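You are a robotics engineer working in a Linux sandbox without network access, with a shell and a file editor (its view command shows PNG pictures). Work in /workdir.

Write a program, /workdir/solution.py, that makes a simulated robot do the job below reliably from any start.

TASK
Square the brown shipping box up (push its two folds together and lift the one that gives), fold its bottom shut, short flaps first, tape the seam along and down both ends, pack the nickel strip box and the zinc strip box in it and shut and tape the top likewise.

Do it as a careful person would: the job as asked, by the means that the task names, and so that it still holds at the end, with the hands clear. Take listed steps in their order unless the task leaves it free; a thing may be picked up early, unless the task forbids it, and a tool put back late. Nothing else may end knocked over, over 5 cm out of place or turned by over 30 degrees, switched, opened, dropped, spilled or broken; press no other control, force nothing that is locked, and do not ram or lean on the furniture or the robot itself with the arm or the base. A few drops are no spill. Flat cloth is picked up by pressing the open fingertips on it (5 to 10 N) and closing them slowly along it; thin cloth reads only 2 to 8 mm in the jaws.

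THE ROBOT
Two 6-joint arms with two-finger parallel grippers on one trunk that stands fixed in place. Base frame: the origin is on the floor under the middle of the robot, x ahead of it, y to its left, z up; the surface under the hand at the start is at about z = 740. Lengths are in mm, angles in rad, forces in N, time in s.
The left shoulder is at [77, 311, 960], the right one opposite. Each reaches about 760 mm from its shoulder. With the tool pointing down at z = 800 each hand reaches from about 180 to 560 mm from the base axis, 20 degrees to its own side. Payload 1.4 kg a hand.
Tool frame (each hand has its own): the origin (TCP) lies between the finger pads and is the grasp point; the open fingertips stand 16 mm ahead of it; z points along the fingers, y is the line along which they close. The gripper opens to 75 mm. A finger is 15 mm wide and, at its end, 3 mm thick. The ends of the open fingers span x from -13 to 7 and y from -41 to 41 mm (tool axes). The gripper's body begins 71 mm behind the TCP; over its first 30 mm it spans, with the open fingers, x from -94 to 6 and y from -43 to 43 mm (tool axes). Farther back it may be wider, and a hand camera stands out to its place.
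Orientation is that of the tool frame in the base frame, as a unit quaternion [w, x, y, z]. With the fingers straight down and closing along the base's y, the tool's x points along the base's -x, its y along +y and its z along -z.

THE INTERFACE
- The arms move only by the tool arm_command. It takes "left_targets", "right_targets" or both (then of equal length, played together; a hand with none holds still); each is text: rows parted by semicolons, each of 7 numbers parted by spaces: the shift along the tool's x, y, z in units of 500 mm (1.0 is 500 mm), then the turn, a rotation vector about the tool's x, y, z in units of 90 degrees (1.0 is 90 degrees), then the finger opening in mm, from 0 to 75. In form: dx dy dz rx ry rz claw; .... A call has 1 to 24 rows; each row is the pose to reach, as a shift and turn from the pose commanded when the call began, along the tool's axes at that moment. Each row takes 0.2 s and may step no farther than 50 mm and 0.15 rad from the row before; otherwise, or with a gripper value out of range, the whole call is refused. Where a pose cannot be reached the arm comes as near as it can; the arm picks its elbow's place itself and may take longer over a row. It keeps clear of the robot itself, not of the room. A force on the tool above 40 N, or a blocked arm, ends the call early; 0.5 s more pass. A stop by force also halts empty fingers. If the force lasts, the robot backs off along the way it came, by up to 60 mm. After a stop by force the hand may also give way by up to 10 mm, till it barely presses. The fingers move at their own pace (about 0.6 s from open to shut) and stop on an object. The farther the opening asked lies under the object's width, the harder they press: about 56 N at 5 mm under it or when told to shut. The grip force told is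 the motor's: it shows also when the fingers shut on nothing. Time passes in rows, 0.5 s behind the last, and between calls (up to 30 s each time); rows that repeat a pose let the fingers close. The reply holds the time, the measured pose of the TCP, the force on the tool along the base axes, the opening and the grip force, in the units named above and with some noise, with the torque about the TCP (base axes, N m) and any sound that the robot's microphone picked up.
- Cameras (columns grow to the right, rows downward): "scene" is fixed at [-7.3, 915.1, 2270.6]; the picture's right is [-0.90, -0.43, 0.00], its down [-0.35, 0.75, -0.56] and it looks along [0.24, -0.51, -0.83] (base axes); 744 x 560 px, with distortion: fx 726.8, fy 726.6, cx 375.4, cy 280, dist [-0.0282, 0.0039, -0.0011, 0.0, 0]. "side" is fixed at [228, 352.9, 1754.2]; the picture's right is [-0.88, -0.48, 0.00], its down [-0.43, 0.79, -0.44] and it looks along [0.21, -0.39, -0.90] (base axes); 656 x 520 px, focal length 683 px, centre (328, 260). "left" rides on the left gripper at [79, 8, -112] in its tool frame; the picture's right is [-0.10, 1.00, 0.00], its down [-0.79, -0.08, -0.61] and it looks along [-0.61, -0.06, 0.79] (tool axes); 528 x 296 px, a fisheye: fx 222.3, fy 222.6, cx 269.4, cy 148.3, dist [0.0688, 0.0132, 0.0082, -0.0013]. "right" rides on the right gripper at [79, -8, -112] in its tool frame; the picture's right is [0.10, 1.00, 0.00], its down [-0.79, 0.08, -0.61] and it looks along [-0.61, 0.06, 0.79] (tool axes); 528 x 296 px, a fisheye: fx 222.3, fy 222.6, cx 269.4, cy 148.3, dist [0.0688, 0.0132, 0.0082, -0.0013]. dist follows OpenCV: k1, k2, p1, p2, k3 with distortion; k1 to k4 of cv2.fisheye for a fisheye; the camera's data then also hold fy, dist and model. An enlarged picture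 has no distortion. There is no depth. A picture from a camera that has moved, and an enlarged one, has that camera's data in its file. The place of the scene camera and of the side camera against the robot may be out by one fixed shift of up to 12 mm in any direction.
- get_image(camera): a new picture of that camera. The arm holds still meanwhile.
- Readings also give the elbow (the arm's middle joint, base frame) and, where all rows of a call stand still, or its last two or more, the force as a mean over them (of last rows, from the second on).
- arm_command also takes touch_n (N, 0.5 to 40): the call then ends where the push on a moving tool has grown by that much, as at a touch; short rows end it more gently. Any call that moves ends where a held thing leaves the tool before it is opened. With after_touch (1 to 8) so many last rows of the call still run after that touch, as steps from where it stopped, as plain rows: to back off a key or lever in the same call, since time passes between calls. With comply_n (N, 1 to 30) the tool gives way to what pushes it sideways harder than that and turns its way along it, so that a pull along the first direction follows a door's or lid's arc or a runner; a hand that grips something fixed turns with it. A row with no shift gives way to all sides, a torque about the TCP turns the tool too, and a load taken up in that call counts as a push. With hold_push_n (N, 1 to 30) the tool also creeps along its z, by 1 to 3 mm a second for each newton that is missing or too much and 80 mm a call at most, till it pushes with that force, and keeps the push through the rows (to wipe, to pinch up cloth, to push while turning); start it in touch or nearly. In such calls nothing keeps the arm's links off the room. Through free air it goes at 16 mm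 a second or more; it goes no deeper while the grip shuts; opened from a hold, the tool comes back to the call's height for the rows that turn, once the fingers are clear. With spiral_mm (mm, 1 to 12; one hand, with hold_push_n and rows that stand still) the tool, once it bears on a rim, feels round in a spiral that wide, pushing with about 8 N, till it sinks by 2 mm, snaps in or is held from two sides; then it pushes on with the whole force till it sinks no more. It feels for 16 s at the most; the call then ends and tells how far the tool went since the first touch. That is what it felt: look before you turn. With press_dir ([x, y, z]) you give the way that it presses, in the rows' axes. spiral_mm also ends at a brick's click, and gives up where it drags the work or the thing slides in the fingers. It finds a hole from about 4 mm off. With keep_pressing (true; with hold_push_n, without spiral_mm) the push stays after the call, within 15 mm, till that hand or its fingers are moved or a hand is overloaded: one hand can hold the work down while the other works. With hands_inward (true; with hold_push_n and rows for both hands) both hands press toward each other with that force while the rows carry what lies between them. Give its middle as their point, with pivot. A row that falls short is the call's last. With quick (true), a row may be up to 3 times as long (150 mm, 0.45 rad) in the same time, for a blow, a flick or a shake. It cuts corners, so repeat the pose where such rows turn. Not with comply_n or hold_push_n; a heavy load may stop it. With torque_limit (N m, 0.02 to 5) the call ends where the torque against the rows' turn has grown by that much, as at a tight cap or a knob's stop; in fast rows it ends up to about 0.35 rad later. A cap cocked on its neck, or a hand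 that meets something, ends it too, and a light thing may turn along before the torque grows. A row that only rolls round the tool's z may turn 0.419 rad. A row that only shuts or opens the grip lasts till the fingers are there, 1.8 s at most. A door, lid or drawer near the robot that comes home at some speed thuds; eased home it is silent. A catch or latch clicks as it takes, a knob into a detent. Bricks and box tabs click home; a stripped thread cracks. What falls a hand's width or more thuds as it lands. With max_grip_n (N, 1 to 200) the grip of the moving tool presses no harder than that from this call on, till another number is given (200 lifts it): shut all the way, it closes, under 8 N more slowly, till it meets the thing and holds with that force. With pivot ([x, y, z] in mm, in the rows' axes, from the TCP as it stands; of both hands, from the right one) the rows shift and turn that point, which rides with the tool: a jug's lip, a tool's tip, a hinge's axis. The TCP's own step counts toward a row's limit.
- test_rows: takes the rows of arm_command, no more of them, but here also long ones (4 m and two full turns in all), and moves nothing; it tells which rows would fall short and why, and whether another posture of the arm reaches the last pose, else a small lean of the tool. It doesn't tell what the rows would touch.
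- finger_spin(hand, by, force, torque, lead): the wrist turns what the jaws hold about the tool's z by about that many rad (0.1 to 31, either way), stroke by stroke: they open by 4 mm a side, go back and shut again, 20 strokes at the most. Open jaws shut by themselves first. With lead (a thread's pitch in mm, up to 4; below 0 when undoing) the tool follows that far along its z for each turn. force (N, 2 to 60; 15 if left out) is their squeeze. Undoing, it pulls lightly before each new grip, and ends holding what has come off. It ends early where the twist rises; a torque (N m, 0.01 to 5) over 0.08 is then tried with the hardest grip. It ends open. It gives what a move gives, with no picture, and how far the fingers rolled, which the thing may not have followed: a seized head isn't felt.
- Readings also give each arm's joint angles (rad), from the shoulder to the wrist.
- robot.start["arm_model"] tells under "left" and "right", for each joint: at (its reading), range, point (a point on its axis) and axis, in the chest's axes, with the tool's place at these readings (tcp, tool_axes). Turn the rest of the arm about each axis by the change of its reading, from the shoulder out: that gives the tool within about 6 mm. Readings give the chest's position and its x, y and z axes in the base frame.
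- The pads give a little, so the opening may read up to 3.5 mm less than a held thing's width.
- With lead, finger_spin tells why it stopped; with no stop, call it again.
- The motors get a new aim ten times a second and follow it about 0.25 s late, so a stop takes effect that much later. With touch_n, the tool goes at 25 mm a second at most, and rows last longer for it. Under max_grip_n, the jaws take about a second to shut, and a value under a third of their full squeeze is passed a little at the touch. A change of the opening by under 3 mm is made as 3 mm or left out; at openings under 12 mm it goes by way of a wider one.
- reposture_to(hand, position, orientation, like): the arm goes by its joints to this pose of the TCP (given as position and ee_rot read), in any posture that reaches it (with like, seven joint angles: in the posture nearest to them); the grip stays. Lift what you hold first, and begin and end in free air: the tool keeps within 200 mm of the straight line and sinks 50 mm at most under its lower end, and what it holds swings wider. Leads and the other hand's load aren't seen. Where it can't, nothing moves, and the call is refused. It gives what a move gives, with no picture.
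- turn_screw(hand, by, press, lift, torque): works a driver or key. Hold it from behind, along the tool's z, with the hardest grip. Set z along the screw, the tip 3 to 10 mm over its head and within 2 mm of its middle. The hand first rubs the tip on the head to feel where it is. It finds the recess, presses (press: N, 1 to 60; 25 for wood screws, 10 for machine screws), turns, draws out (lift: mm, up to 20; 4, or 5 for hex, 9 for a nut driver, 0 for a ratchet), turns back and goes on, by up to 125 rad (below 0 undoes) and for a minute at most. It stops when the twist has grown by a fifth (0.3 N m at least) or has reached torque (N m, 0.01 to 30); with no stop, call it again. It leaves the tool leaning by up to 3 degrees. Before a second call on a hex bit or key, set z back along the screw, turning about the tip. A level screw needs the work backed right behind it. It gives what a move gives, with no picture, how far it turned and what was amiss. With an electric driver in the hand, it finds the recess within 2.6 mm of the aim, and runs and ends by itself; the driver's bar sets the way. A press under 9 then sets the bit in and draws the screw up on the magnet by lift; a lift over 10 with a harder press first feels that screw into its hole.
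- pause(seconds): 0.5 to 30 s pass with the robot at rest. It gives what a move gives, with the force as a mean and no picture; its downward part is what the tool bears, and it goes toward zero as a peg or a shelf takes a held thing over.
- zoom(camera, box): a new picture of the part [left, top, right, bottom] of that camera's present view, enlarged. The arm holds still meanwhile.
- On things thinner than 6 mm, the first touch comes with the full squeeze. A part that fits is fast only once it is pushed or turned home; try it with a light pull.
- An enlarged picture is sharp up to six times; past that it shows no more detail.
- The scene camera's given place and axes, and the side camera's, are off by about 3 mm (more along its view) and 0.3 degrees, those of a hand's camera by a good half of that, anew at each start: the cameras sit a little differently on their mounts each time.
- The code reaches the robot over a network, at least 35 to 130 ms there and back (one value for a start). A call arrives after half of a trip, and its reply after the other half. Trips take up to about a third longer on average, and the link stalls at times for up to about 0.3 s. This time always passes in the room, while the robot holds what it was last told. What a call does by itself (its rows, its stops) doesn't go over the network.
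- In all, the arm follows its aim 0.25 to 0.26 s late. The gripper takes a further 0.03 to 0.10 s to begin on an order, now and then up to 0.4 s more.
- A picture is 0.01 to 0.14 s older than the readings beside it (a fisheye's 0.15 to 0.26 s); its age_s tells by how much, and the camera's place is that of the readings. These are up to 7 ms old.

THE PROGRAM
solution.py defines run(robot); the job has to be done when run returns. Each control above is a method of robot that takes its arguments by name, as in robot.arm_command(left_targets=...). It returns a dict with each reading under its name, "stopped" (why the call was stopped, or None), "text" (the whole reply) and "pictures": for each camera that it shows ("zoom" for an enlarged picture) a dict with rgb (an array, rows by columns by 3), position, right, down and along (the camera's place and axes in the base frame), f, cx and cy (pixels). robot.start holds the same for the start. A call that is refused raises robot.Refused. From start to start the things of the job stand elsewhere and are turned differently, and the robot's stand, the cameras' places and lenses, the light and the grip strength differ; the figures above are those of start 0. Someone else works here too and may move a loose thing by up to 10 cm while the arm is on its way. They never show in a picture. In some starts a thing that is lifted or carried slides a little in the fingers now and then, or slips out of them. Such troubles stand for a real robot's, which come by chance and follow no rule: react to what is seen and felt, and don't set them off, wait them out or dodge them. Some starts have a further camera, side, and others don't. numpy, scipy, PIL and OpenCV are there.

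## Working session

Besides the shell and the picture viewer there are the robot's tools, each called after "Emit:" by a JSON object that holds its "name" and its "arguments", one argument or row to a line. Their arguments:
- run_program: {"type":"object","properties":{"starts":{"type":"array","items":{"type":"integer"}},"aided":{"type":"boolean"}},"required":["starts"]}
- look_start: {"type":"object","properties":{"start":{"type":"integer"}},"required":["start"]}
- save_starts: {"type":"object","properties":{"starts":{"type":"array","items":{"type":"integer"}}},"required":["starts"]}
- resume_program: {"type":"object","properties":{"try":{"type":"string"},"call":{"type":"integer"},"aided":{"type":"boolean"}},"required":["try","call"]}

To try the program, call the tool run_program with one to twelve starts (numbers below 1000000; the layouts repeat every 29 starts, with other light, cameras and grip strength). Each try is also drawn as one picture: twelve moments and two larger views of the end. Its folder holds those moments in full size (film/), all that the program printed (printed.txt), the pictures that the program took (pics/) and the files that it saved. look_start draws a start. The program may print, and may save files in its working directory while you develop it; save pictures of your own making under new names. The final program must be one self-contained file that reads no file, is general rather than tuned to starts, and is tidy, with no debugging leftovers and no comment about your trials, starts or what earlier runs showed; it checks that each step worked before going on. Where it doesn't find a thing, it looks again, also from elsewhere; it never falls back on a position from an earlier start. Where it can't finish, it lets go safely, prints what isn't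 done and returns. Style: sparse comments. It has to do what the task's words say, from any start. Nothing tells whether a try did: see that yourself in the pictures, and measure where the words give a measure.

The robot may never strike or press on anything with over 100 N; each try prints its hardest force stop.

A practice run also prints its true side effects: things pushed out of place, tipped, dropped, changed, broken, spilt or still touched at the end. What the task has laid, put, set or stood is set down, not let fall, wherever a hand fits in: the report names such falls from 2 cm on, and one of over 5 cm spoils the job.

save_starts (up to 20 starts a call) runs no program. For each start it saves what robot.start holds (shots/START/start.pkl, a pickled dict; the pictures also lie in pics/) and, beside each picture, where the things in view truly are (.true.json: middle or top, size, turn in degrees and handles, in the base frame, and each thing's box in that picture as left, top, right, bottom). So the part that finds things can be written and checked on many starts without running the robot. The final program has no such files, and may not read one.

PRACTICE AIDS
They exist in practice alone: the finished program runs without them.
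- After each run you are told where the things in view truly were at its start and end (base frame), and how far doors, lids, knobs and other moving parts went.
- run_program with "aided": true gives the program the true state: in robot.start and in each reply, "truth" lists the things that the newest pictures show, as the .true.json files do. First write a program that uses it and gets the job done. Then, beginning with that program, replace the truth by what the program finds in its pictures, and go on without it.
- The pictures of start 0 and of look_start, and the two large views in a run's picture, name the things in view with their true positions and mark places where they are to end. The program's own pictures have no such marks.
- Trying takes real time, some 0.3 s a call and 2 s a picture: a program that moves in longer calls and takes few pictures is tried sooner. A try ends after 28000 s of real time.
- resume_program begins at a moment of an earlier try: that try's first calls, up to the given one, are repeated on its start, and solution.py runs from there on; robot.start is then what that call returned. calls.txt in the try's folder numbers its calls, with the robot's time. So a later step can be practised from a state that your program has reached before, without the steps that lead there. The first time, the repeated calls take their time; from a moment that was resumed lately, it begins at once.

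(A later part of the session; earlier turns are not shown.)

```bash
cd /workdir; sed -n 1436,1585p solution.py; sed -n 1860,2009p solution.py
```

```text
PRESS, HOLD = 7.5, 13  # on the gun's roller, and on the flaps beside it


class Taper:
    """One pass of the gun: up the far wall, along the seam and down the near wall."""

    def __init__(self, job):
        self.job, self.height = job, RIM[job.up]
        self.offset, self.side, self.touching = np.zeros(3), 0, False

    def roller(self):
        arm = self.job.right
        return to_local(self.job.places["box"], arm.point(roller_in(arm.grip)), self.height) - self.offset

    def at(self, way, out=0, press=0, **options):
        return taping(self.job.right.grip, way, out, **options).but(force=press * track(way)[1])

    def on_box(self, goal):
        def freedom(goal):
            q, slack = self.job.right.solve(goal)
            return min(3.5 * slack, self.job.right.fold(q), 28)

        turned = [goal.but(self.offset + self.side * Y, R=goal.R @ Ry(-angle)) for angle in np.arange(0, 7, 0.25)]
        return max(framed(self.job.places["box"], turned, self.height), key=freedom)

    def go(self, *goals, **options):
        """Moves the gun, while the left fingertip holds the box against its push."""
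        left, right = self.job.both
        goals = [self.on_box(goal) for goal in goals]
        self.job.move({right: goals, left: [left.goal.but(force=-goal.force * (0.6, 0.6, 0) - HOLD * Z) for goal in goals]}, **options)

    def look(self, closely=True):
        """Follows the gun in the jaws, the box on the table and the hand's place over the box."""
        job, arm = self.job, self.job.right
        job.watch_grip(closely)
        job.watch_box()
        x, wrist = job.places["box"], arm.point(vec(-44, 0, -150))
        box = placed(box_shape(job.up, x), np.eye(3), -wrist)
        fit = Fit(lambda d: placed(box, rot(rad(d[3:])), wrist + d[:3]), np.zeros(6), (6, 6, 6, 1.5, 1.5, 1.5),
                  [job.look_near(arm)], "card", reaches=(16, 12, 8, 6, 4, 3, 3), spacing=5)
        if fit.score > 0.7 and fit.matched > 35:
            self.offset = Rz(-x[2]) @ (fit.x[:3] + cross(rad(fit.x[3:]), arm.point(roller_in(arm.grip)) - wrist))
            self.offset[1] *= 0.9 if job.up == "bottom" else 0.35  # the low box shows few edges

    def land(self, way):
        """Brings the roller over a place on its track, against the pull of the tape, and presses it on."""
        def step(out, press, direction):
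            self.go(self.at(way, out).but(force=press * normal + pull * direction), step=10)
            return way - way_of(self.roller())

        self.look()
        on, normal, tangent = track(way)
        pull, self.touching = 0, True
        for i in range(6):
            short = step(8, 0, tangent - 0.4 * normal)
            pull = np.clip(pull + 0.07 * short, -1, 4)
            self.side -= 0.6 * np.clip(self.roller()[1], -12, 12)
            if i and short < 5:
                break
        for press in (1, 1.5, 2, 4.5, PRESS):
            pull = np.clip(pull + 0.05 * np.clip(step(0, press, tangent), -10, 10), -1, 4)
            if press < PRESS:
                self.offset = self.offset + normal * max((self.roller() - on) @ normal - 1, 0)

    def roll(self, stop):
        """Rolls on in short steps, pressing and steering; tells whether tape was heard to come off the roll."""
        job, arm = self.job, self.job.right
        on, normal, tangent = track(stop)
        pull, steer, rips = 0.8, 0, job.sounds.count("rip")
        for i in range(100):
            if i % 6 == 5 or abs(self.roller()[1]) > 8:
                self.look(closely=False)
            self.offset = self.offset + 0.6 * normal * ((self.roller() - on) @ normal)
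            p = self.roller()
            way = stop + (p - on) @ tangent
            if abs(self.offset @ normal) > 27 or abs(p[1]) > 20:
                raise Trouble("the roller has left the seam")
            if way >= stop or pull > 3 and way > CORNER + 22:
                return job.sounds.count("rip") > rips
            self.side, steer = np.clip(self.side - 0.2 * p[1], -10, 10), 0.7 * steer + 0.3 * np.clip(0.7 * p[1], -4, 4)
            here, ahead = (self.at(w, steer=steer).but(force=PRESS * normal + pull * tangent) for w in (way, way + 4))
            arm.goal = self.on_box(here)
            arm.q = arm.solve(arm.goal)[0]
            self.go(ahead, hold=0)
            moved = (self.roller() - p) @ tangent
            pull = np.clip(pull + np.clip((4 - moved) * (0.1 if moved < 4 else 0.2), -2, 0.4), -0.5, 5)
        raise Trouble("the roller does not move on")

    def ease(self):
        self.go(self.at(way_of(self.roller()), 2), hold=0)

    def hold_at(self, *places):
        self.job.move({self.job.left: framed(self.job.places["box"], [holding(*place) for place in places], self.height)}, step=15)

    def cut(self, way, slope=40):
        """Tips the gun onto its blade; tells whether the tape was heard to part."""
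        self.job.sounds = ""
        for slope in np.arange(slope, slope + 30, 4):
            self.go(self.at(way, 0, 4, slope=slope))
            if "snap" in self.job.sounds:
                return True
        return False

    def run(self):
        """Tells whether the tape went all the way in one piece."""
        job, at, go = self.job, self.at, self.go
        job.travel(job.right, self.on_box(at(-CORNER, 25).but(40 * Z)), hold=2)
        self.look()
        go(at(-CORNER, 15), at(FIRST, 11), step=12, hold=2)
        job.sounds = ""
        self.land(FIRST)
        if not self.roll(-CORNER - 16) and "rip" not in job.sounds:
            raise Trouble("the tape does not stick to the box")
        self.ease()
        job.sounds = ""
        go(*(at(way, 15) for way in (-CORNER, -112, -99, -86)), step=10, hold=2)
        self.land(-86)
        self.hold_at((-70, -9, 0), (-70, 0, 25), (-50, 50, 25), (0, 50, 15), (0, 50, 0, HOLD))
        if not self.roll(82):
            raise Trouble("no tape comes off the roll")
        self.hold_at((0, 50, 0), (0, 45, 20), (10, 8, 20), (10, 5, 10), (10, 5, 0, HOLD))  # in line with the push to come
        self.ease()
        go(*(at(way, 9) for way in (90, 99, 112, CORNER, CORNER + 15)), step=10, hold=2)
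        self.offset[1] *= 0.3
        self.land(CORNER + 15)
        whole = "snap" not in job.sounds
        whole &= self.roll(LAST)
        self.ease()
        self.cut(LAST)
        self.touching = False
        go(at(LAST, 12, slope=52), at(CORNER, 15, slope=55), at(CORNER, 0, slope=55).but(70 * Z), step=12)
        return whole

    def give_up(self):
        """Takes the gun off the box from where it is."""
        arm = self.job.right
        if holds(arm, "gun") and self.touching:
            normal = Rz(self.job.places["box"][2]) @ track(way_of(self.roller()))[1]
            arm.resync()
            self.job.move({arm: [arm.goal.but(-15 * normal), arm.goal.but(-15 * normal + 70 * Z)]}, step=12)


# ---------------------------------------------------------------- the job

SPRUNG = 78, 52  # the angles to which folded short and long flaps spring back


def apart(a, b):
    return norm(a[:2] - b[:2]), abs(wrap(a[2] - b[2], 180))

    def carry_box(self, x, start, way, state):
        """Takes the box between two fingertips on its long walls, and leads them through places and heights."""
        x, half, bias = lengthwise(x), 73, np.zeros(3)

        def goals(place, z, out=0, squeeze=9):
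            return {arm: framed(place, pinching(arm.side, -8, 0, half + out, squeeze), z).but(bias * arm.side) for arm in self.both}

        def span():
            return norm(self.left.point(self.left.goal.at) - self.right.point(self.right.goal.at))

        self.meet(goals(x, start + 110, 45, 0))
        self.expect(state, *self.expected)
        self.move(goals(x, start, 25, 0), step=20)
        self.move(goals(x, start, 5, 0), step=10)
        self.move(goals(x, start, -5, 0), step=4)
        self.move(goals(x, start, -5), hold=2)
        half = span() / 2
        x = np.r_[x[:2] + np.mean([arm.lag() @ Rz(x[2])[:, 1] for arm in self.both]) * Rz(x[2])[:2, 1], x[2]]
        way = np.array([(*x, start), *way])
        for a, b in zip(way, way[1:]):
            for *place, z in np.linspace(a, b, pieces(norm((b - a) * (1, 1, 2, 1)) / 16) + 1)[1:]:
                self.move(goals(place, z), step=8, turn=0.07, hold=0)
                uneven, across = (self.left.lag() - self.right.lag()) / 2 + bias, Rz(place[2])[:, 1]
                bias = np.clip(bias - 0.6 * (uneven - across * (uneven @ across)), -25, 25)
                if span() < 2 * half - 15:
                    raise Trouble("the box has slipped from the fingers")
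        self.move(goals(place, z, 0, 0), step=5)
        self.move(goals(place, z, 25, 0), step=5)
        self.move(goals(place, z + 130, 50, 0))

    def slide_box(self, site, x):
        """Slides a box that has no upright flap to be taken by."""
        site, height = self.aim_for(site, x), min(RIM[self.up] - 40, 820)
        turned = x[2] + wrap(site[2] - x[2], 180)
        self.carry_box(x, height, [(*site, height)], (self.up, np.r_[site[:2], turned, x[3:]]))

    def turn_over(self, x):
        """Lifts the box low on its walls, so that it swings over, and sets it down."""
        site, below = self.sites["landing"], 84
        start, radius, over, middle = RIM["bottom"] + 2 - below, np.hypot(110, below), site - (52, 0, 0), (x[0], *site[1:])
        way = [(*middle, start), (*middle, 935), (*over, 935), (*over, TABLE + radius * cos(20))]
        way += [(*(over + radius * (sin(a) - sin(20)) * X), TABLE - 2 + radius * cos(a)) for a in (35, 45, 52.6)]
        self.carry_box(x, start, way, stands("top", site))

    def pack(self, x):
        """Sets the next strip box down across the box's floor, or on the first one if that leaves no room."""
        def way(turn):
            goal = framed(x, packing(along, turn, height))
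            return [self.eased(arm, goal.but((lift - height) * Z)) for lift in range(175, height + 50, -20)] + [goal]

        def margins(goals):
            return [self.margins(arm, goals[::3] + goals[-1:], ("table", *MOVABLE)), 40 + 100 * (goals[0].R[2, 2] ** 2 - 1)]

        arm, x = self.left, lengthwise(x)
        self.inside.update(self.contents(x))
        missing = [name for name in STRIPS if name not in self.inside]
        self.packed = not missing
        if self.packed:
            return
        name, along, height = missing[0], 33, 0
        for near, far in self.inside.values():
            along = min(near - 36, -33) if near + far > 0 else max(far + 36, 33)
            if abs(along) > 50:
                along, height = (near + far) / 2, 36
        *goals, goal = best_of(map(way, (90, -90)), margins)
        self.find_loose(name)
        if not self.within_reach(name):
            self.stow(name, self.obstacles["box"])
            self.find_loose(name)
        self.take_strip(name, self.places[name], {(0, OFF_CENTRE, 0): 45})
        self.meet({arm: goals[0]})
        self.check_grip(arm, name)
        self.firm_up(arm)
        try:
            self.move({arm: [g.but(force=arm.goal.force) for g in goals]}, step=15)
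            self.set_down(arm, goal, gap=60)
            self.inside[name] = along + vec(-26, 26)
        finally:
            self.move({arm: [g.but(gap=None) for g in goals[::-1] if g.p[2] > arm.goal.p[2]]}, step=15)

    def at_site(self, x, name, margins):
        """Whether the work meant for the named site can be done where the box is."""
        site = self.sites[name]
        here = np.r_[x[:2], x[2] if self.up == "side" else site[2] + wrap(x[2] - site[2], 180), site[3:]]
        self.tried[name] += 1
        return worst(margins(here)) > min(worst(margins(site)) - 4, 14) - 3 * max(self.tried[name] - 2, 0) ** 2 and apart(here, site)[0] < 45

    def next_step(self, x):
        """What is to be done next, going by how the box stands."""
        up = self.up
        if up == "side":
            if x[3] < 25 and not self.at_site(x, "flat", lambda x: self.squaring_margins(np.r_[x, self.sites["bottom flaps"][:2]])):
                return self.drag,
            return (self.open_box if x[3] < 70 else self.trim_square if abs(x[3] - 90) > 2.5 else self.stand_up),
        if up in self.taped and min(x[4], x[6]) > 64:
            return (self.turn_over,) if up == "bottom" else None
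        self.taped.discard(up)
        if up == "top" and not self.packed:
            return (self.pack,) if self.at_site(x, "landing", self.packing_margins) else (self.shift_box, self.sites["landing"])
        step, name, margins, mover = self.seal, up, self.sealing_margins, self.shift_box
        if max(x[4], x[6]) > 25 and self.tried["seal", up]:
            mover = self.slide_box
        elif min(x[5], x[7]) < 55 and self.tried["fold_short", up] < 4:
            if max(x[4], x[6]) > (3 if self.tried["fold_short", up] else 5) and self.tried["straighten", up] < 4:
                return self.straighten,
            step, name, margins = self.fold_short, up + " flaps", self.short_flap_margins
        if not self.at_site(x, name, partial(margins, end=up)):
            return mover, self.sites[name]
        self.tried[name] = 0
        return step,

    def work(self):
        troubles = 0
        while troubles < 12:
            try:
                x = self.find_box()
                step = self.next_step(x)
                if step is None:
                    return
                key = step[0].__name__, self.up
                self.tried[key] += 1
                if self.tried[key] > (8 if step[0] == self.seal else 20):
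                    break
                step[0](*step[1:], x)
            except Trouble as trouble:
                troubles += 1
                print("Beginning anew: %s." % trouble)
                self.attempt(self.recover)
        raise Trouble("a step keeps failing")

    def unfinished(self):
        steps = {"squaring the box up": self.up != "side", "shutting and taping the bottom": "bottom" in self.taped,
                 "packing the strip boxes": self.packed, "shutting and taping the top": "top" in self.taped}
        return [step for step, done in steps.items() if not done] or ["putting the gun back"]


def run(robot):
    job = Job(robot)
    try:
        job.attempt(job.survey)
        job.plan_sites()
        job.work()
        job.attempt(job.return_gun)
        job.park()
        print("The box is packed and taped.")
    except (Trouble, robot.Refused) as trouble:
        print("Not done: %s (%s)." % (", ".join(job.unfinished()), trouble))
        job.let_go()
```

View /workdir/runs/125_start400/film.png

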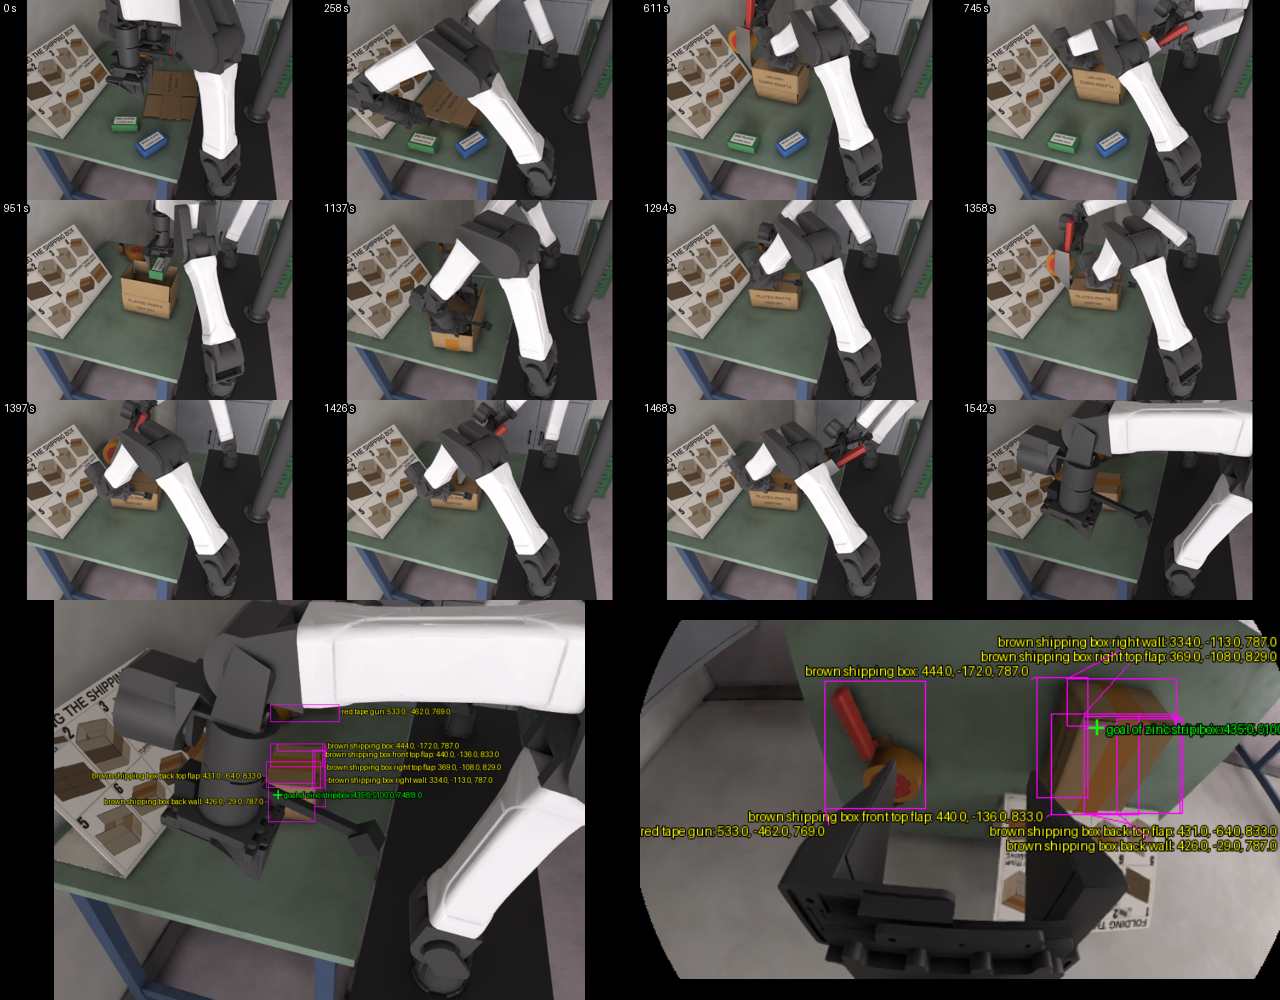

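```bash
cd /workdir; ls src dev old | head -80; cat tools/ends.py; cat tools/from.sh tools/sol.sh tools/mk.sh; for f in dev/*; do wc -l $f; done; tail -5 runs/125_start400/calls.txt | cut -c1-200
```

```text
dev:
__pycache__
dbg.py
exp_stroke.py
geo.py
mot.py
mot2.py
pop.py
prog.py
sites.pkl
steps.py

old:
c10
c11
c12
c13
c14
c15a
c16a
c17a
c17b
c18a
c19a
c20a
c20b
c8
c9
ck_a.pkl
ck_a2.pkl
ck_b.pkl
ck_c.pkl
ck_d.pkl
ck_e.pkl
ck_f.pkl
ck_g.pkl
ck_h.pkl
ck_i.pkl
ck_j.pkl
ck_k.pkl
ck_l.pkl
final_121.py
final_122.py
final_123.py
logged_119.py

src:
a_geo.py
b_arm.py
c_see.py
d_things.py
e_look.py
f_moves.py
g_plan.py
h_hand.py
i_tape.py
j_job.py
import cv2,numpy as np,glob,sys
ims=[]
for f in sorted(glob.glob('/workdir/runs/%s_*/ends.png'%sys.argv[1])):
    im=cv2.imread(f);im=np.pad(im,((0,4),(0,660-im.shape[1]),(0,0)));cv2.putText(im,f.split('/')[3][4:],(4,14),0,.5,(0,255,255));ims.append(im)
ims+=[ims[0]*0]*(len(ims)%2)
cv2.imwrite('/workdir/view/b.png',np.vstack([np.hstack(ims[i:i+2]) for i in range(0,len(ims),2)]))
#!/bin/bash
# logs of the last run from a checkpoint on: checkpoint [exclude pattern] [max]
cd /workdir; n=${RUN:-$(ls -d runs/*/ | sort -V | tail -1 | sed 's#runs/##; s/_.*//')}
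for d in $(ls -d runs/${n}_* | sort -V); do echo "== $d"; (if grep -q "CHECKPOINT $1" $d/log.txt; then sed -n "/CHECKPOINT $1/,\$p" $d/log.txt; else tail -${TAIL:-12} $d/log.txt; fi) | grep -vE "${2:-^[0-9]+ (confirm|gun|zinc|nickel) }" | sed 's/\.0\b//g; s/-0\b/0/g' | cut -c1-${W:-170} | head -${3:-70}; done
#!/bin/bash
# writes the dev stub: args of go()
cd /workdir; tools/mk.sh; printf 'import sys;sys.path.insert(0,"/workdir/dev")\nfrom dbg import *\ndef run(robot):\n    go(robot,%s)\n' "$1" > solution.py
#!/bin/bash
cd /workdir; cat src/*.py > dev/prog.py
0 dev/__pycache__
171 dev/dbg.py
25 dev/exp_stroke.py
75 dev/geo.py
89 dev/mot.py
141 dev/mot2.py
28 dev/pop.py
2050 dev/prog.py
176 dev/sites.pkl
360 dev/steps.py
814 1537.3 s arm_command
815 1537.4 s get_image
816 1537.5 s get_image
817 1538.7 s arm_command
818 1541.9 s arm_commandwc: dev/__pycache__: Is a directory
```

```bash
cd /workdir; sed -n 1,18p solution.py; sed -n 200,232p solution.py; sed -n 296,458p solution.py; sed -n 760,850p solution.py
```

```text
"""Squares a flat shipping box, shuts and tapes its bottom, packs it, shuts and tapes its top."""
import re
from collections import Counter
from contextlib import suppress
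from functools import partial
from itertools import product

import cv2
import numpy as np
from scipy.optimize import minimize

X, Y, Z = np.eye(3)
DOWN = np.diag([-1.0, 1.0, -1.0])
TABLE = 740.0
rad, deg, norm = np.radians, np.degrees, np.linalg.norm


class Trouble(Exception):
class Arm:
    """One arm. `error` holds its joint offsets and base shift; poses and goals are corrected by it."""

    def __init__(self, name, reply):
        self.name, self.side = name, 1 if name == "left" else -1
        self.chain = Chain(reply["arm_model"][name], vec(*reply["chest position"]))
        self.error = np.zeros(9)
        self.unload()
        self.read(reply)
        self.resync()
        self.sent, self.adrift = self.chain.pose(self.joints), True

    def unload(self):
        self.load, self.grip, self.mass, self.mass_at, self.held = None, None, 0.0, np.zeros(3), np.zeros((0, 3))

    def read(self, reply):
        self.joints = vec(*reply[self.name + "_joint angles"])[JOINTS]
        self.gap = reply[self.name + "_finger_gap"]

    def resync(self):
        gap = self.goal.gap if hasattr(self, "goal") else 75
        self.q, self.lead = self.joints + self.error[:6], np.zeros(6)
        self.goal = Goal(self.point(), self.pose()[1], gap)

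    def pose(self, q=None):
        p, R = self.chain.pose(self.joints + self.error[:6] if q is None else q)
        return p + self.error[6:], R

    def point(self, at=TIP):
        p, R = self.pose()
        return p + R @ at

    def lag(self):


class Arms:
    def __init__(self, robot):
        self.robot = robot
        self.left, self.right = Arm("left", robot.start), Arm("right", robot.start)
        self.both = (self.left, self.right)
        self.sounds = ""
        self.obstacles = {"shelf": [block((20, 0, 868), (152, 490, 40)), block((0, 0, 1200), (55, 55, 310))],
                          "table": [block((400, 0, TABLE - 100), (900, 1200, 100))]}

    def call(self, control, **arguments):
        reply = getattr(self.robot, control)(**arguments)
        if "left_position" in reply:
            for arm in self.both:
                arm.read(reply)
        self.sounds += str(reply.get("heard") or "")
        return reply

    def wait(self, seconds):
        for _ in range(pieces(seconds / 30)):
            self.call("pause", seconds=seconds / pieces(seconds / 30))

    def move(self, paths, step=30, turn=0.1, hold=1):
        """Leads each arm's tool through its goals, in step with the other."""
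        paths = {arm: [path] if isinstance(path, Goal) else path for arm, path in paths.items()}
        rows = {arm: [] for arm in paths}
        for i in range(max(map(len, paths.values()))):
            legs = {}
            for arm, path in paths.items():
                b, a = path[min(i, len(path) - 1)], arm.goal
                legs[arm] = a.but(p=a.tcp + a.R @ b.at), b.but(gap=a.gap if b.gap is None else b.gap)
            n = max(pieces(norm(b.p - a.p) / step, norm(rotvec(b.R @ a.R.T)) / turn, norm(b.force - a.force) / 2.5)
                    for a, b in legs.values())
            for t in np.arange(1, n + 1) / n:
                poses = {}
                for arm, (a, b) in legs.items():
                    goal = Goal(*between(a.p, a.R, b.p, b.R, t), b.gap, a.force + (b.force - a.force) * t, b.at)
                    poses[arm] = (*(rows[arm][-1][:2] if rows[arm] else arm.sent), *arm.command(goal))
                m = max(pieces(norm(p1 - p0) / 48, norm(rotvec(R1 @ R0.T)) / 0.145) for p0, R0, p1, R1 in poses.values())
                for arm in paths:
                    rows[arm] += [(*between(*poses[arm], (j + 1) / m), arm.goal.gap) for j in range(m)]
        self.send({arm: r + r[-1:] * hold for arm, r in rows.items()})

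    def send(self, rows):
        while count := min(map(len, rows.values())):
            count, targets = pieces(count / pieces(count / 24)), {}
            for arm, part in rows.items():
                p0, R0 = arm.sent
                lines = [np.r_[R0.T @ (p - p0) / 500, rotvec(R0.T @ R) / (np.pi / 2), gap] for p, R, gap in part[:count]]
                targets[arm.name + "_targets"] = "; ".join(" ".join("%.5f" % v for v in line) for line in lines)
            reply = self.call("arm_command", **targets)
            if reply["stopped"]:
                for arm in self.both:  # a stop resets the command of the resting arm, too
                    arm.sent, arm.adrift = arm.chain.pose(arm.joints), True
                    arm.resync()
                raise Trouble("a move was stopped: %s" % reply["stopped"])
            for arm, key in product(rows, reply):
                if key.startswith(arm.name) and "reach" in key:  # a row that falls short ends the call for both arms
                    arm.adrift, count = True, min(count, *map(int, re.findall(r"row (\d+)", reply[key]) or [count]))
            for arm, part in rows.items():
                arm.sent, rows[arm] = part[count - 1][:2], part[count:]

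    def firm_up(self, *arms):
        """Adds the level force that the tools lack to stand at their goals."""
        self.move({arm: arm.goal.but(force=np.r_[np.clip(arm.push()[:2], -6, 6), arm.goal.force[2]]) for arm in arms}, hold=2)

    def grip(self, arm, gap):
        self.move({arm: arm.goal.but(gap=gap)}, hold=4)

    def anchor(self, arm):
        """Makes the commanded pose exactly known; for use in free air."""
        p, R = arm.chain.pose(arm.joints)
        try:
            self.call("reposture_to", hand=arm.name, position=p.tolist(), orientation=to_quaternion(R).tolist(),
                      like=np.insert(arm.joints, 2, 0).tolist())
        except self.robot.Refused:
            return
        arm.resync()
        arm.sent, arm.adrift = (p, R), False

    def clearance(self, arm, postures, gap=None, ignore=()):
        gap = max(arm.gap, arm.goal.gap) if gap is None else gap
        points = np.vstack([arm.body(q, gap) for q in postures])
        room = distance(points, np.vstack([b for name, b in self.obstacles.items() if name not in ignore]))
        if "arm" not in ignore:
            other = self.right if arm is self.left else self.left
            room = np.minimum(room, norm(points[:, None] - other.body(other.q, other.gap), axis=2).min(1) - 30)
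        return np.minimum(room.reshape(len(postures), -1).min(1), [arm.fold(q) for q in postures])

    def margins(self, arm, goals, ignore=(), held=None):
        """How far the goals keep from joint limits and from obstacles, both in about millimetres."""
        postures, slacks = zip(*map(arm.solve, goals))
        before, arm.held = arm.held, arm.held if held is None else held
        room = self.clearance(arm, postures, max(goal.gap or 0 for goal in goals), ignore)
        arm.held = before
        return np.r_[2 * np.array(slacks), room]

    def eased(self, arm, goal):
        """The goal, with the hand leaning towards its shoulder as far as it must to get there."""
        axis = unit(cross(goal.p - arm.chain.points[0], Z))
        return max((goal.but(R=rot(axis * rad(a)) @ goal.R) for a in range(31)), key=lambda g: min(arm.solve(g)[1], 3))

    def home(self, arm):
        return Goal((290, 330 * arm.side, 1000), Ry(-15) @ DOWN)

    def travel(self, arm, goal, hold=1):
        """Goes to a goal by the joints, over or round what is in the way."""
        def detours(g):
            away = unit(arm.chain.points[0] * (1, 1, 0) - g.p * (1, 1, 0))
            shifts = (70 * Z, -70 * g.R[:, 2], 150 * Z + 30 * away, 60 * Z + 90 * away, 230 * Z + 70 * away)
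            return [[]] + [[q] for q, slack in (arm.solve(g.but(s)) for s in shifts) if slack > -12]

        def steps(route):
            return [a + (b - a) * t for a, b in zip(route, route[1:])
                    for n in [pieces(np.abs(b - a).max() / 0.09)] for t in np.arange(1, n + 1) / n]

        if arm.adrift:
            self.anchor(arm)
        end, home = arm.solve(goal)[0], arm.solve(self.home(arm))[0]
        gap = max(arm.gap, arm.goal.gap if goal.gap is None else goal.gap)
        routes = [[arm.q, *a, *m, *b, end] for m in ([], [home]) for a in detours(arm.goal) for b in detours(goal)]
        routes.sort(key=lambda route: np.abs(np.diff(route, axis=0)).max(1).sum() + 0.05 * len(route))
        near = np.minimum(self.clearance(arm, [arm.q, end], gap), 25) - 2
        best, best_room = None, -np.inf
        for path in map(steps, routes):
            rise = 3 * np.arange(len(path))
            room = (self.clearance(arm, path, gap) - np.minimum(22, np.minimum(near[0] + rise, near[1] + rise[::-1]))).min()
            if room > best_room:
                best, best_room = path, room
            if room >= 0:
                break
        way = [Goal(*arm.pose(q), goal.gap, at=(0, 0, 0)) for q in best[:-1]]
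        pace = 0.5 if arm.load else 1
        self.move({arm: way + [goal]}, step=48 * pace, turn=0.145 * pace, hold=hold)
        if arm.adrift or norm(arm.lag()) > 25:
            self.anchor(arm)
            self.move({arm: goal}, hold=hold)

    def park(self, *arms):
        for arm in arms or self.both:
            self.travel(arm, self.home(arm))


# ---------------------------------------------------------------- seeing

# Each colour as a depth in u = log(R/G), v = log(B/G): positive inside.
COLOURS = {
    "card": lambda u, v: np.minimum(u - v - 0.35, 0.45 - u - v),
    "red": lambda u, v: np.minimum(u - 0.55, u + v - 0.4),
    "gun": lambda u, v: u - v - 0.9,
    "nickel": lambda u, v: np.minimum(v - u - 0.42, -0.17 - u),
    "zinc": lambda u, v: np.minimum(-0.55 - u - v, -0.25 - u),
    "table": lambda u, v: np.minimum(np.minimum(-0.1 - u - v, 0.5 + u + v), 0.3 - np.abs(u - v)),
}
CARD_CHROMA = vec(0.27, -0.33)
# Spreads of the six joint offsets, the base shift, and the camera's shift and turn on its mount.
HAND_ERROR = np.r_[rad([0.5, 0.7, 0.7, 2.5, 2.5, 2.5]), [0.8] * 3, [1.7] * 3, rad([0.17] * 3)]
HAND_PLAY = np.r_[rad([0.08, 0.12, 0.12, 0.3, 0.35, 0.3]), [0.5] * 3, [0.1] * 3, rad([0.03] * 3)]
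FIXED_ERROR = np.r_[[0] * 9, [8] * 3, rad([0.3] * 3)]
FIXED_PLAY = FIXED_ERROR / 4
BLEED = 0.4  # px by which a colour may reach beyond its edge

                   ((220, -100, 1080), 210), ((300, -100, 1080), 240), ((300, 100, 1080), 240)]}
STRIPS = ("nickel", "zinc")
LOOSE = {"gun": (GUN_RED, GUN, "red", 360), "nickel": (STRIP, STRIP, "nickel", 180), "zinc": (STRIP, STRIP, "zinc", 180)}


def viewpoint(place, target, up=180, gap=None):
    """The goal that puts the hand's camera at a place, with the target clear of the fingers."""
    return Goal(place, aim(vec(*target) - place, vec(cos(up), sin(up), 0)) @ Ry(24), gap, at=CAMERA)


class Watcher(Arms):
    def __init__(self, robot):
        super().__init__(robot)
        self.eyes = {arm: Eye(arm.name, arm) for arm in self.both}
        self.eyes["scene"] = Eye("scene")
        self.places, self.up = {}, "side"
        self.obstacles["leaflet"] = [block((820, 0, 880), (270, 900, 140))]
        self.obstacles["box"] = [block((400, 0, TABLE), (900, 900, 80))]

    def look(self, who, hiding=None):
        eye = self.eyes[who]
        return View(eye, self.call("get_image", camera=eye.name)["pictures"][eye.name], hiding or self.both)

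    def look_near(self, arm, hiding=None):
        """A view from the hand for measuring things against the hand itself."""
        view = self.look(arm, hiding)
        view.play, view.mount = 0 * view.play, view.eye.mount
        return view

    def look_from(self, arm, goal):
        self.travel(arm, goal, hold=2)
        return self.look(arm)

    def balance(self, views, x):
        """Learns each camera's colour cast from the flat carton."""
        inside = corners(box_shape("side", x) * vec(1, 0.6, 0.6, 0.6)[:, None])
        for eye in self.eyes.values():
            pixels = {view: view.project(inside)[None] for view in views if view.eye is eye}
            samples = np.vstack([sample(view.chroma, at)[sample(view.depth("card"), at) > -0.25] for view, at in pixels.items()])
            if len(samples) > 20:
                eye.cast = np.median(samples, axis=0) - CARD_CHROMA

    def calibrate(self):
        """Learns the arms' and cameras' errors from many views of the flat carton; returns the views."""
        self.park()
        views = [self.look(who) for who in self.eyes]
        x = search(lying(), views, "card", range(-90, 90, 6))
        target = box_shape("side", x)[:, 0].mean(0)
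        views = []
        for arm in self.both:
            goals = [viewpoint(place, target, up) for place, up in SURVEY[arm.name]]
            views += [self.look_from(arm, goal) for goal in goals if arm.solve(goal)[1] > 0]
            views.append(self.look_from(arm, viewpoint((240, 330 * arm.side - 120, 1120), (430, 310 * arm.side - 140, TABLE))))
            self.park(arm)
        views.append(self.look("scene"))
        self.balance(views, x)
        fit = Fit(partial(box_shape, "side"), x, (30, 30, 8), views, "card", calibrate=True)
        if fit.score < 0.7 or fit.play.max() > 4.5 or any(good < 0.35 * shown for good, shown in fit.counts if shown > 80):
            raise Trouble("the views of the flat box do not agree")
        for eye, error in fit.errors.items():
            eye.error = error
        for view in views:
            view.settle(view.eye.error)
        self.balance(views, fit.x)
        for arm in self.both:
            arm.resync()
        self.places["box"] = facing(fit.x, views)
        return views

    def survey(self):
        views = self.calibrate()
        self.bounds, self.leaflet = find_table(views, self.places["box"])
        self.obstacles["leaflet"] = on_table(LEAFLET, self.leaflet)
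        self.expect(lies(self.places["box"]))
        self.obstacles["box"] = box_shape(*self.expected[0])
        for name in LOOSE:
            self.note(name, self.fit_loose(name, views).x)

    def note(self, name, x):
        self.places[name] = x
        self.obstacles[name] = on_table(LOOSE[name][1], x)

    def gaze(self, arm, target, offsets):
        """A view of the target from the best of some offsets; their y is towards the arm's side."""
        goals = [viewpoint(target + vec(x, y * arm.side, z), target, 180 - turn * arm.side)
                 for x, y, z in offsets for turn in (0, 30, 60, -30)]
        return self.look_from(arm, best_of(goals, lambda goal: np.minimum(self.margins(arm, [goal]), 35)))

    def fit_loose(self, name, views, x=None):
        shape, _, colour, period = LOOSE[name]
        if x is None:
```

```bash
cd /workdir; cat dev/dbg.py
```

```text
import sys,os,pickle,glob,json,time
sys.path.insert(0,'/workdir/dev')
from prog import *
import prog
np.set_printoptions(precision=2,suppress=True,linewidth=170)
def ii(v): return '('+','.join('%.0f'%a for a in np.ravel(v))+')'
def ff(v): return '('+','.join('%.1f'%a for a in np.ravel(v))+')'
def rgbof(v):
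    g=1/np.maximum(np.exp(v.chroma).max(2),1)*v.light
    return np.clip(np.dstack([np.exp(v.chroma[...,1])*g,g,np.exp(v.chroma[...,0])*g])*1.25,0,255).astype(np.uint8)
def draw(v,blocks=None,colour='card',s=1,text=''):
    im=rgbof(v);im[~v.clear]=im[~v.clear]//2+np.uint8([50,0,0]);im=cv2.resize(im,None,fx=s,fy=s,interpolation=cv2.INTER_CUBIC)
    if blocks is not None:
        _,_,px,n=v.outline(blocks,9);o,sh=edge_offsets(v.depth(colour),px,n,3)
        for p,e,k in zip(px,o,sh): cv2.circle(im,tuple(np.int32(np.clip((p+.5)*s-.5,-1e4,1e4)*8)),8,(0,255,0) if abs(e)<2 else (0,0,255) if k else (255,255,0),-1,cv2.LINE_AA,3)
    cv2.putText(im,text,(4,14),0,.5,(0,255,255));return im
def sheet(ims,cols=3,path='/workdir/view/b.png',w=528,h=296):
    ims=[cv2.resize(i,(int(i.shape[1]*h/i.shape[0]),h),interpolation=cv2.INTER_AREA) for i in ims];ims=[np.pad(i[:,:w],((0,0),(0,max(0,w-i.shape[1])),(0,0))) for i in ims]
    ims+=[ims[0]*0]*(-len(ims)%cols);cv2.imwrite(path,np.vstack([np.hstack(ims[i:i+cols]) for i in range(0,len(ims),cols)]))
def things(s):
    T={}
    for f in glob.glob('/workdir/shots/%d/pics/*.true.json'%s): T.update({t['name'].replace('brown shipping ',''):t for t in json.load(open(f))['things']})
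    return T
DRY=bool(os.environ.get('DRY'))
def quiet():
    if not DRY: sys.stdout=open('log.txt','w',buffering=1)
def armstr(a):
    return '%s%s e%s g%.0f'%(a.name[0].upper(),ii(a.point(a.goal.at)),ii(a.lag()),a.gap)
def fmt(a):
    if isinstance(a,(float,np.floating)): return '%.2f'%a if abs(a)<3 else '%.1f'%a
    if isinstance(a,np.ndarray): return ff(a)
    if isinstance(a,(list,tuple)): return '['+' '.join(map(fmt,a))+']'
    return str(a)
Base=getattr(prog,'Job',Watcher)
class Dev(Base):
    n=0;verbose=False
    def __init__(s,robot):
        s.truth={};s.took(robot.start);super().__init__(robot)
    def took(s,r):
        for t in r.get('truth',[]): s.truth[t['name'].replace('brown shipping ','')]=t
    def call(s,control,**k):
        s.n+=1;r=super().call(control,**k);s.took(r)
        if control=='arm_command' and not DRY:
            with open('dev.txt','a') as f:
                for a,part in s.rows.items():
                    n=k[a.name+'_targets'].count(';')+1
                    if r['stopped']: n=min(n,int(re.findall(r'row (\d+)',r['stopped'])[0]))
                    p,R,_=part[n-1];p1,R1=a.chain.pose(a.joints);d=norm(p-p1)
                    if d>35 or r['stopped']: print(s.n,a.name,'%.0f %.1f'%(d,deg(norm(rotvec(R@R1.T)))),ii(p-p1),ff(deg(a.chain.solve(p,R)[0]-a.joints)),ii(deg(a.joints)),'step %.0f'%norm(p-a.sent[0]),n,'STOP' if r['stopped'] and a.name in r['stopped'] else '',file=f)
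        if control=='get_image': s.pics={**getattr(s,'pics',{}),**r['pictures']}
        if r.get('heard') not in(None,'','rip') or r.get('stopped'): print(s.n,'**',r.get('heard') or '',r.get('stopped') or '')
        for k_,v in r.items():
            if 'reach' in k_:
                a=s.left if k_.startswith('left') else s.right;Q=[a.chain.solve(p,R)[0]+a.error[:6] for p,R,_ in s.rows.get(a,[])[-4:]]
                print(s.n,'** reach',a.name,str(v)[:100],[(ii(deg(q)),int(a.fold(q)),int(distance(a.body(q,22),np.array(s.obstacles['shelf'])).min())) for q in Q[-2:]])
        return r
    def send(s,rows):
        s.rows=rows;super().send(rows);s.rows={}
    def log(s,*a): print(s.n,*map(fmt,a))
    def move(s,paths,**k):
        for a,p in paths.items():
            for g in([p] if isinstance(p,Goal) else p):
                sl=a.solve(g)[1]
                if sl<-1: print('  ! slack %.0f'%sl,a.name,ii(g.p),ii(deg(a.solve(g)[0])));break
        super().move(paths,**k)
        if s.verbose: print(s.n,*[armstr(a) for a in paths])
    def save(s,name):
        if DRY: return
        d={k:v for k,v in s.__dict__.items() if k not in('robot','pics','rows')};pickle.dump(d,open('ck_%s.pkl'%name,'wb'));print('CK',name)
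def restore(robot,run,name):
    j=Dev.__new__(Dev);j.__dict__=pickle.load(open(glob.glob('/workdir/runs/%s*/ck_%s.pkl'%(run,name))[0],'rb'));j.robot=robot
    j.__dict__.setdefault('aimed',None);j.__dict__.setdefault('inside',{});j.__dict__.setdefault('tried',Counter())
    if DRY: robot.attach(j)
    return j
def tbox(s):
    T=s.truth;g=lambda n:('%.0f'%T['box '+n]['now']) if 'box '+n in T and 'now' in T['box '+n] else '-'
    b=T.get('box',{})
    return 'T front%s yaw %s tilt %s shear %s B %s T %s'%(ii(b.get('centre',[])),b.get('yaw'),b.get('tilt'),g('left wall'),'/'.join(g(k+' bottom flap') for k in('left','right','front','back')),'/'.join(g(k+' top flap') for k in('left','right','front','back')))
class Stop(Exception): pass
def _fb(s):
    if s.n>getattr(s,'n0',-1): s.save('%d'%s.n)
    try: return Base.find_box(s)
    finally: print('    ',tbox(s))
def _fit(s,up,x,views):
    f=Base.fit_box(s,up,x,views)
    if not DRY and f.score>getattr(s,'bestfit',{}).get(s.n,0):
        s.bestfit={s.n:f.score};sheet([draw(v,f.blocks,text='%d %.2f'%(s.n,f.score)) for v in views],3,'fit_%04d.jpg'%s.n)
    return f
def _ns(s,x):
    st=Base.next_step(s,x)
    if st and UNTIL and (st[0].__name__+' '+s.up).startswith(UNTIL[0]): raise Stop
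    return st
UNTIL=[]
Dev.find_box=_fb;Dev.fit_box=_fit;Dev.next_step=_ns
def trueroller(s):
    from scipy.optimize import least_squares
    g=s.truth['red tape gun'];C=vec(*g['centre']);H=vec(*g['handles'][0])-C;G0=s.right.pose()[1]@s.right.grip.R.T
    def res(w):
        G=rot(w)@G0;y=rad(g['yaw'])
        return np.r_[G@vec(-94,-17,0)-H,100*(G[2,2]-cos(g['tilt'])),100*(G[1,0]*np.cos(y)-G[0,0]*np.sin(y)),2*w]
    w=least_squares(res,np.zeros(3)).x;G=rot(w)@G0
    return C+G@vec(141.5,-50.5,0),G,deg(G0.T@w)
def trueclosed(s):
    t=s.truth['box'];u=Rz(t['yaw'])@X;v=np.cross(Z,u);c=vec(*t['centre'])
    k=np.sign(v@(vec(*s.truth['box back wall']['centre'])-c));c=c+72*k*v;return vec(c[0],c[1],wrap(t['yaw'],180))

def go(robot,run=None,ck=None,until=None):
    quiet();j=restore(robot,run,ck) if run else Dev(robot);UNTIL[:]=[until] if until else [];j.n0=j.n
    try:
        if not run: j.attempt(j.survey);j.plan_sites();print({k:ii(v) for k,v in j.sites.items()})
        j.work();j.attempt(j.return_gun);j.park();print('DONE',tbox(j));ends(j)
    except Stop: print('STOPPED')
    except Trouble as e: print('FAILED',e,tbox(j));j.save('fail');j.let_go()
    except Exception:
        import traceback;print('FAILED CRASH',traceback.format_exc()[-900:]);j.save('fail')
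    return j
def _probe(s,height):
    if 'box' not in s.truth: return ''
    P,G,w=trueroller(s);b=trueclosed(s);x=s.places['box'];t=to_local(b,P,height);r=to_local(x,s.right.point(roller_in(s.right.grip)),height)-getattr(s,'offset',0);r0=to_local(x,s.right.point(roller_in(s.grasp)),height)
    return 'true%s err%s raw%s box%s seen %.1f %s sight %.1f %d'%(ii(t),ii(r-t),ii(r0-t),ii(b-x[:3]),s.seen[0],ii(s.seen[1][[0,2,4,5]]),*s.sight[:2])
Dev.probe=_probe
def _trace(s,i,way,y,press,pull,height,rip):
    s.tr=(s.tr if i%6 else [])+['%.0f/%.0f'%(way,y)]
    if i%6==5: print(s.n,*s.tr,'P%d/%.1f'%(press,pull),s.probe(height))
Dev.trace=_trace
def _wg(s,*a,**k):
    try: Base.watch_grip(s,*a,**k)
    except Trouble:
        if 'red tape gun' in s.truth and holds(s.right,'gun'): print('  grip',s.seen[0],ff(s.seen[1]),'true roller err',ii(s.right.point(roller_in(s.grasp))-trueroller(s)[0]),ii(s.right.point(roller_in(s.right.grip))-trueroller(s)[0]))
        raise
Dev.watch_grip=_wg
def _wb(s):
    Base.watch_box(s)
    try:
        pics={k:{**p,'rgb':cv2.imencode('.png',p['rgb'])[1]} for k,p in s.pics.items() if k in('right','scene')}
        d={k:v for k,v in s.__dict__.items() if k not in('robot','pics','rows')};pickle.dump((d,pics),open('w_%04d.pkl'%s.n,'wb'))
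    except Exception as e: print('dump',e)
#Dev.watch_box=_wb

def from_quaternion(q):
    return rot(unit(vec(*q[1:]) + 1e-12) * 2 * np.arctan2(norm(q[1:]), q[0]))
def ends(j):
    x=lengthwise(j.places['box']);ims=[]
    far=[(a,b*k,c) for a in(50,80,110) for b in(0,100,160,220) for c in (130,180,230) for k in(-1,1)]
    for tgt,offs in (((-103,0,-45),[(-120,60,170),(-120,120,150),(-140,160,120)]),((103,0,-45),far),((0,0,0),[(-60,-120,260),(-60,120,260)])):
        try:
            t=from_local(x,vec(*tgt),RIM['top'])
            opts=[(arm,viewpoint(t+Rz(x[2])@vec(*o),t,u),o) for arm in j.both for o in offs for u in range(0,360,30)]
            opts=[o for o in opts if o[0].solve(o[1])[1]>3]
            arm,g,o=max(opts,key=lambda o:min(j.margins(o[0],[o[1]]).min(),25)+30*abs(o[2][0])/norm(o[2]))
            v=j.look_from(arm,g);im=rgbof(v)
            if tgt[0]:
                k=np.sign(tgt[0]);src=v.project(np.array([from_local(x,vec(103.5*k,-k*y,z),TABLE) for z in range(110,-15,-1) for y in range(-80,80)])).reshape(125,160,2).astype(np.float32)
                im=cv2.resize(cv2.remap(im,src[...,0],src[...,1],cv2.INTER_LINEAR),None,fx=1.3,fy=1.3)
            else:
                src=v.project(np.array([from_local(x,vec(a,y,0),RIM['top']) for y in range(80,-80,-1) for a in range(-115,115)])).reshape(160,230,2).astype(np.float32)
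                im=cv2.remap(im,src[...,0],src[...,1],cv2.INTER_LINEAR)
            ims.append(im[:160]);j.park(arm)
        except (Trouble,ValueError) as e: print('ends',e)
    cv2.imwrite('ends.png',np.hstack(ims))
def _peek(s):
    s.look('scene');print('   peek',tbox(s))
Dev.peek=_peek
def _peek(s):
    s.look('scene');print('   peek',tbox(s),'gap',s.right.gap)
    if os.path.exists('/workdir/dev/ZOOM'):
        s.zs=getattr(s,'zs',[])+[s.robot.zoom(camera='right',box=[240,100,300,145])['pictures']['zoom']['rgb'][...,::-1]];s.n+=1;sheet(s.zs,4,w=400,h=300)
Dev.peek=_peek
def _peek(s):
    s.look('scene');s.look(s.left);print(s.n,'peek',*[armstr(a) for a in s.both],tbox(s))
Dev.peek=_peek
```

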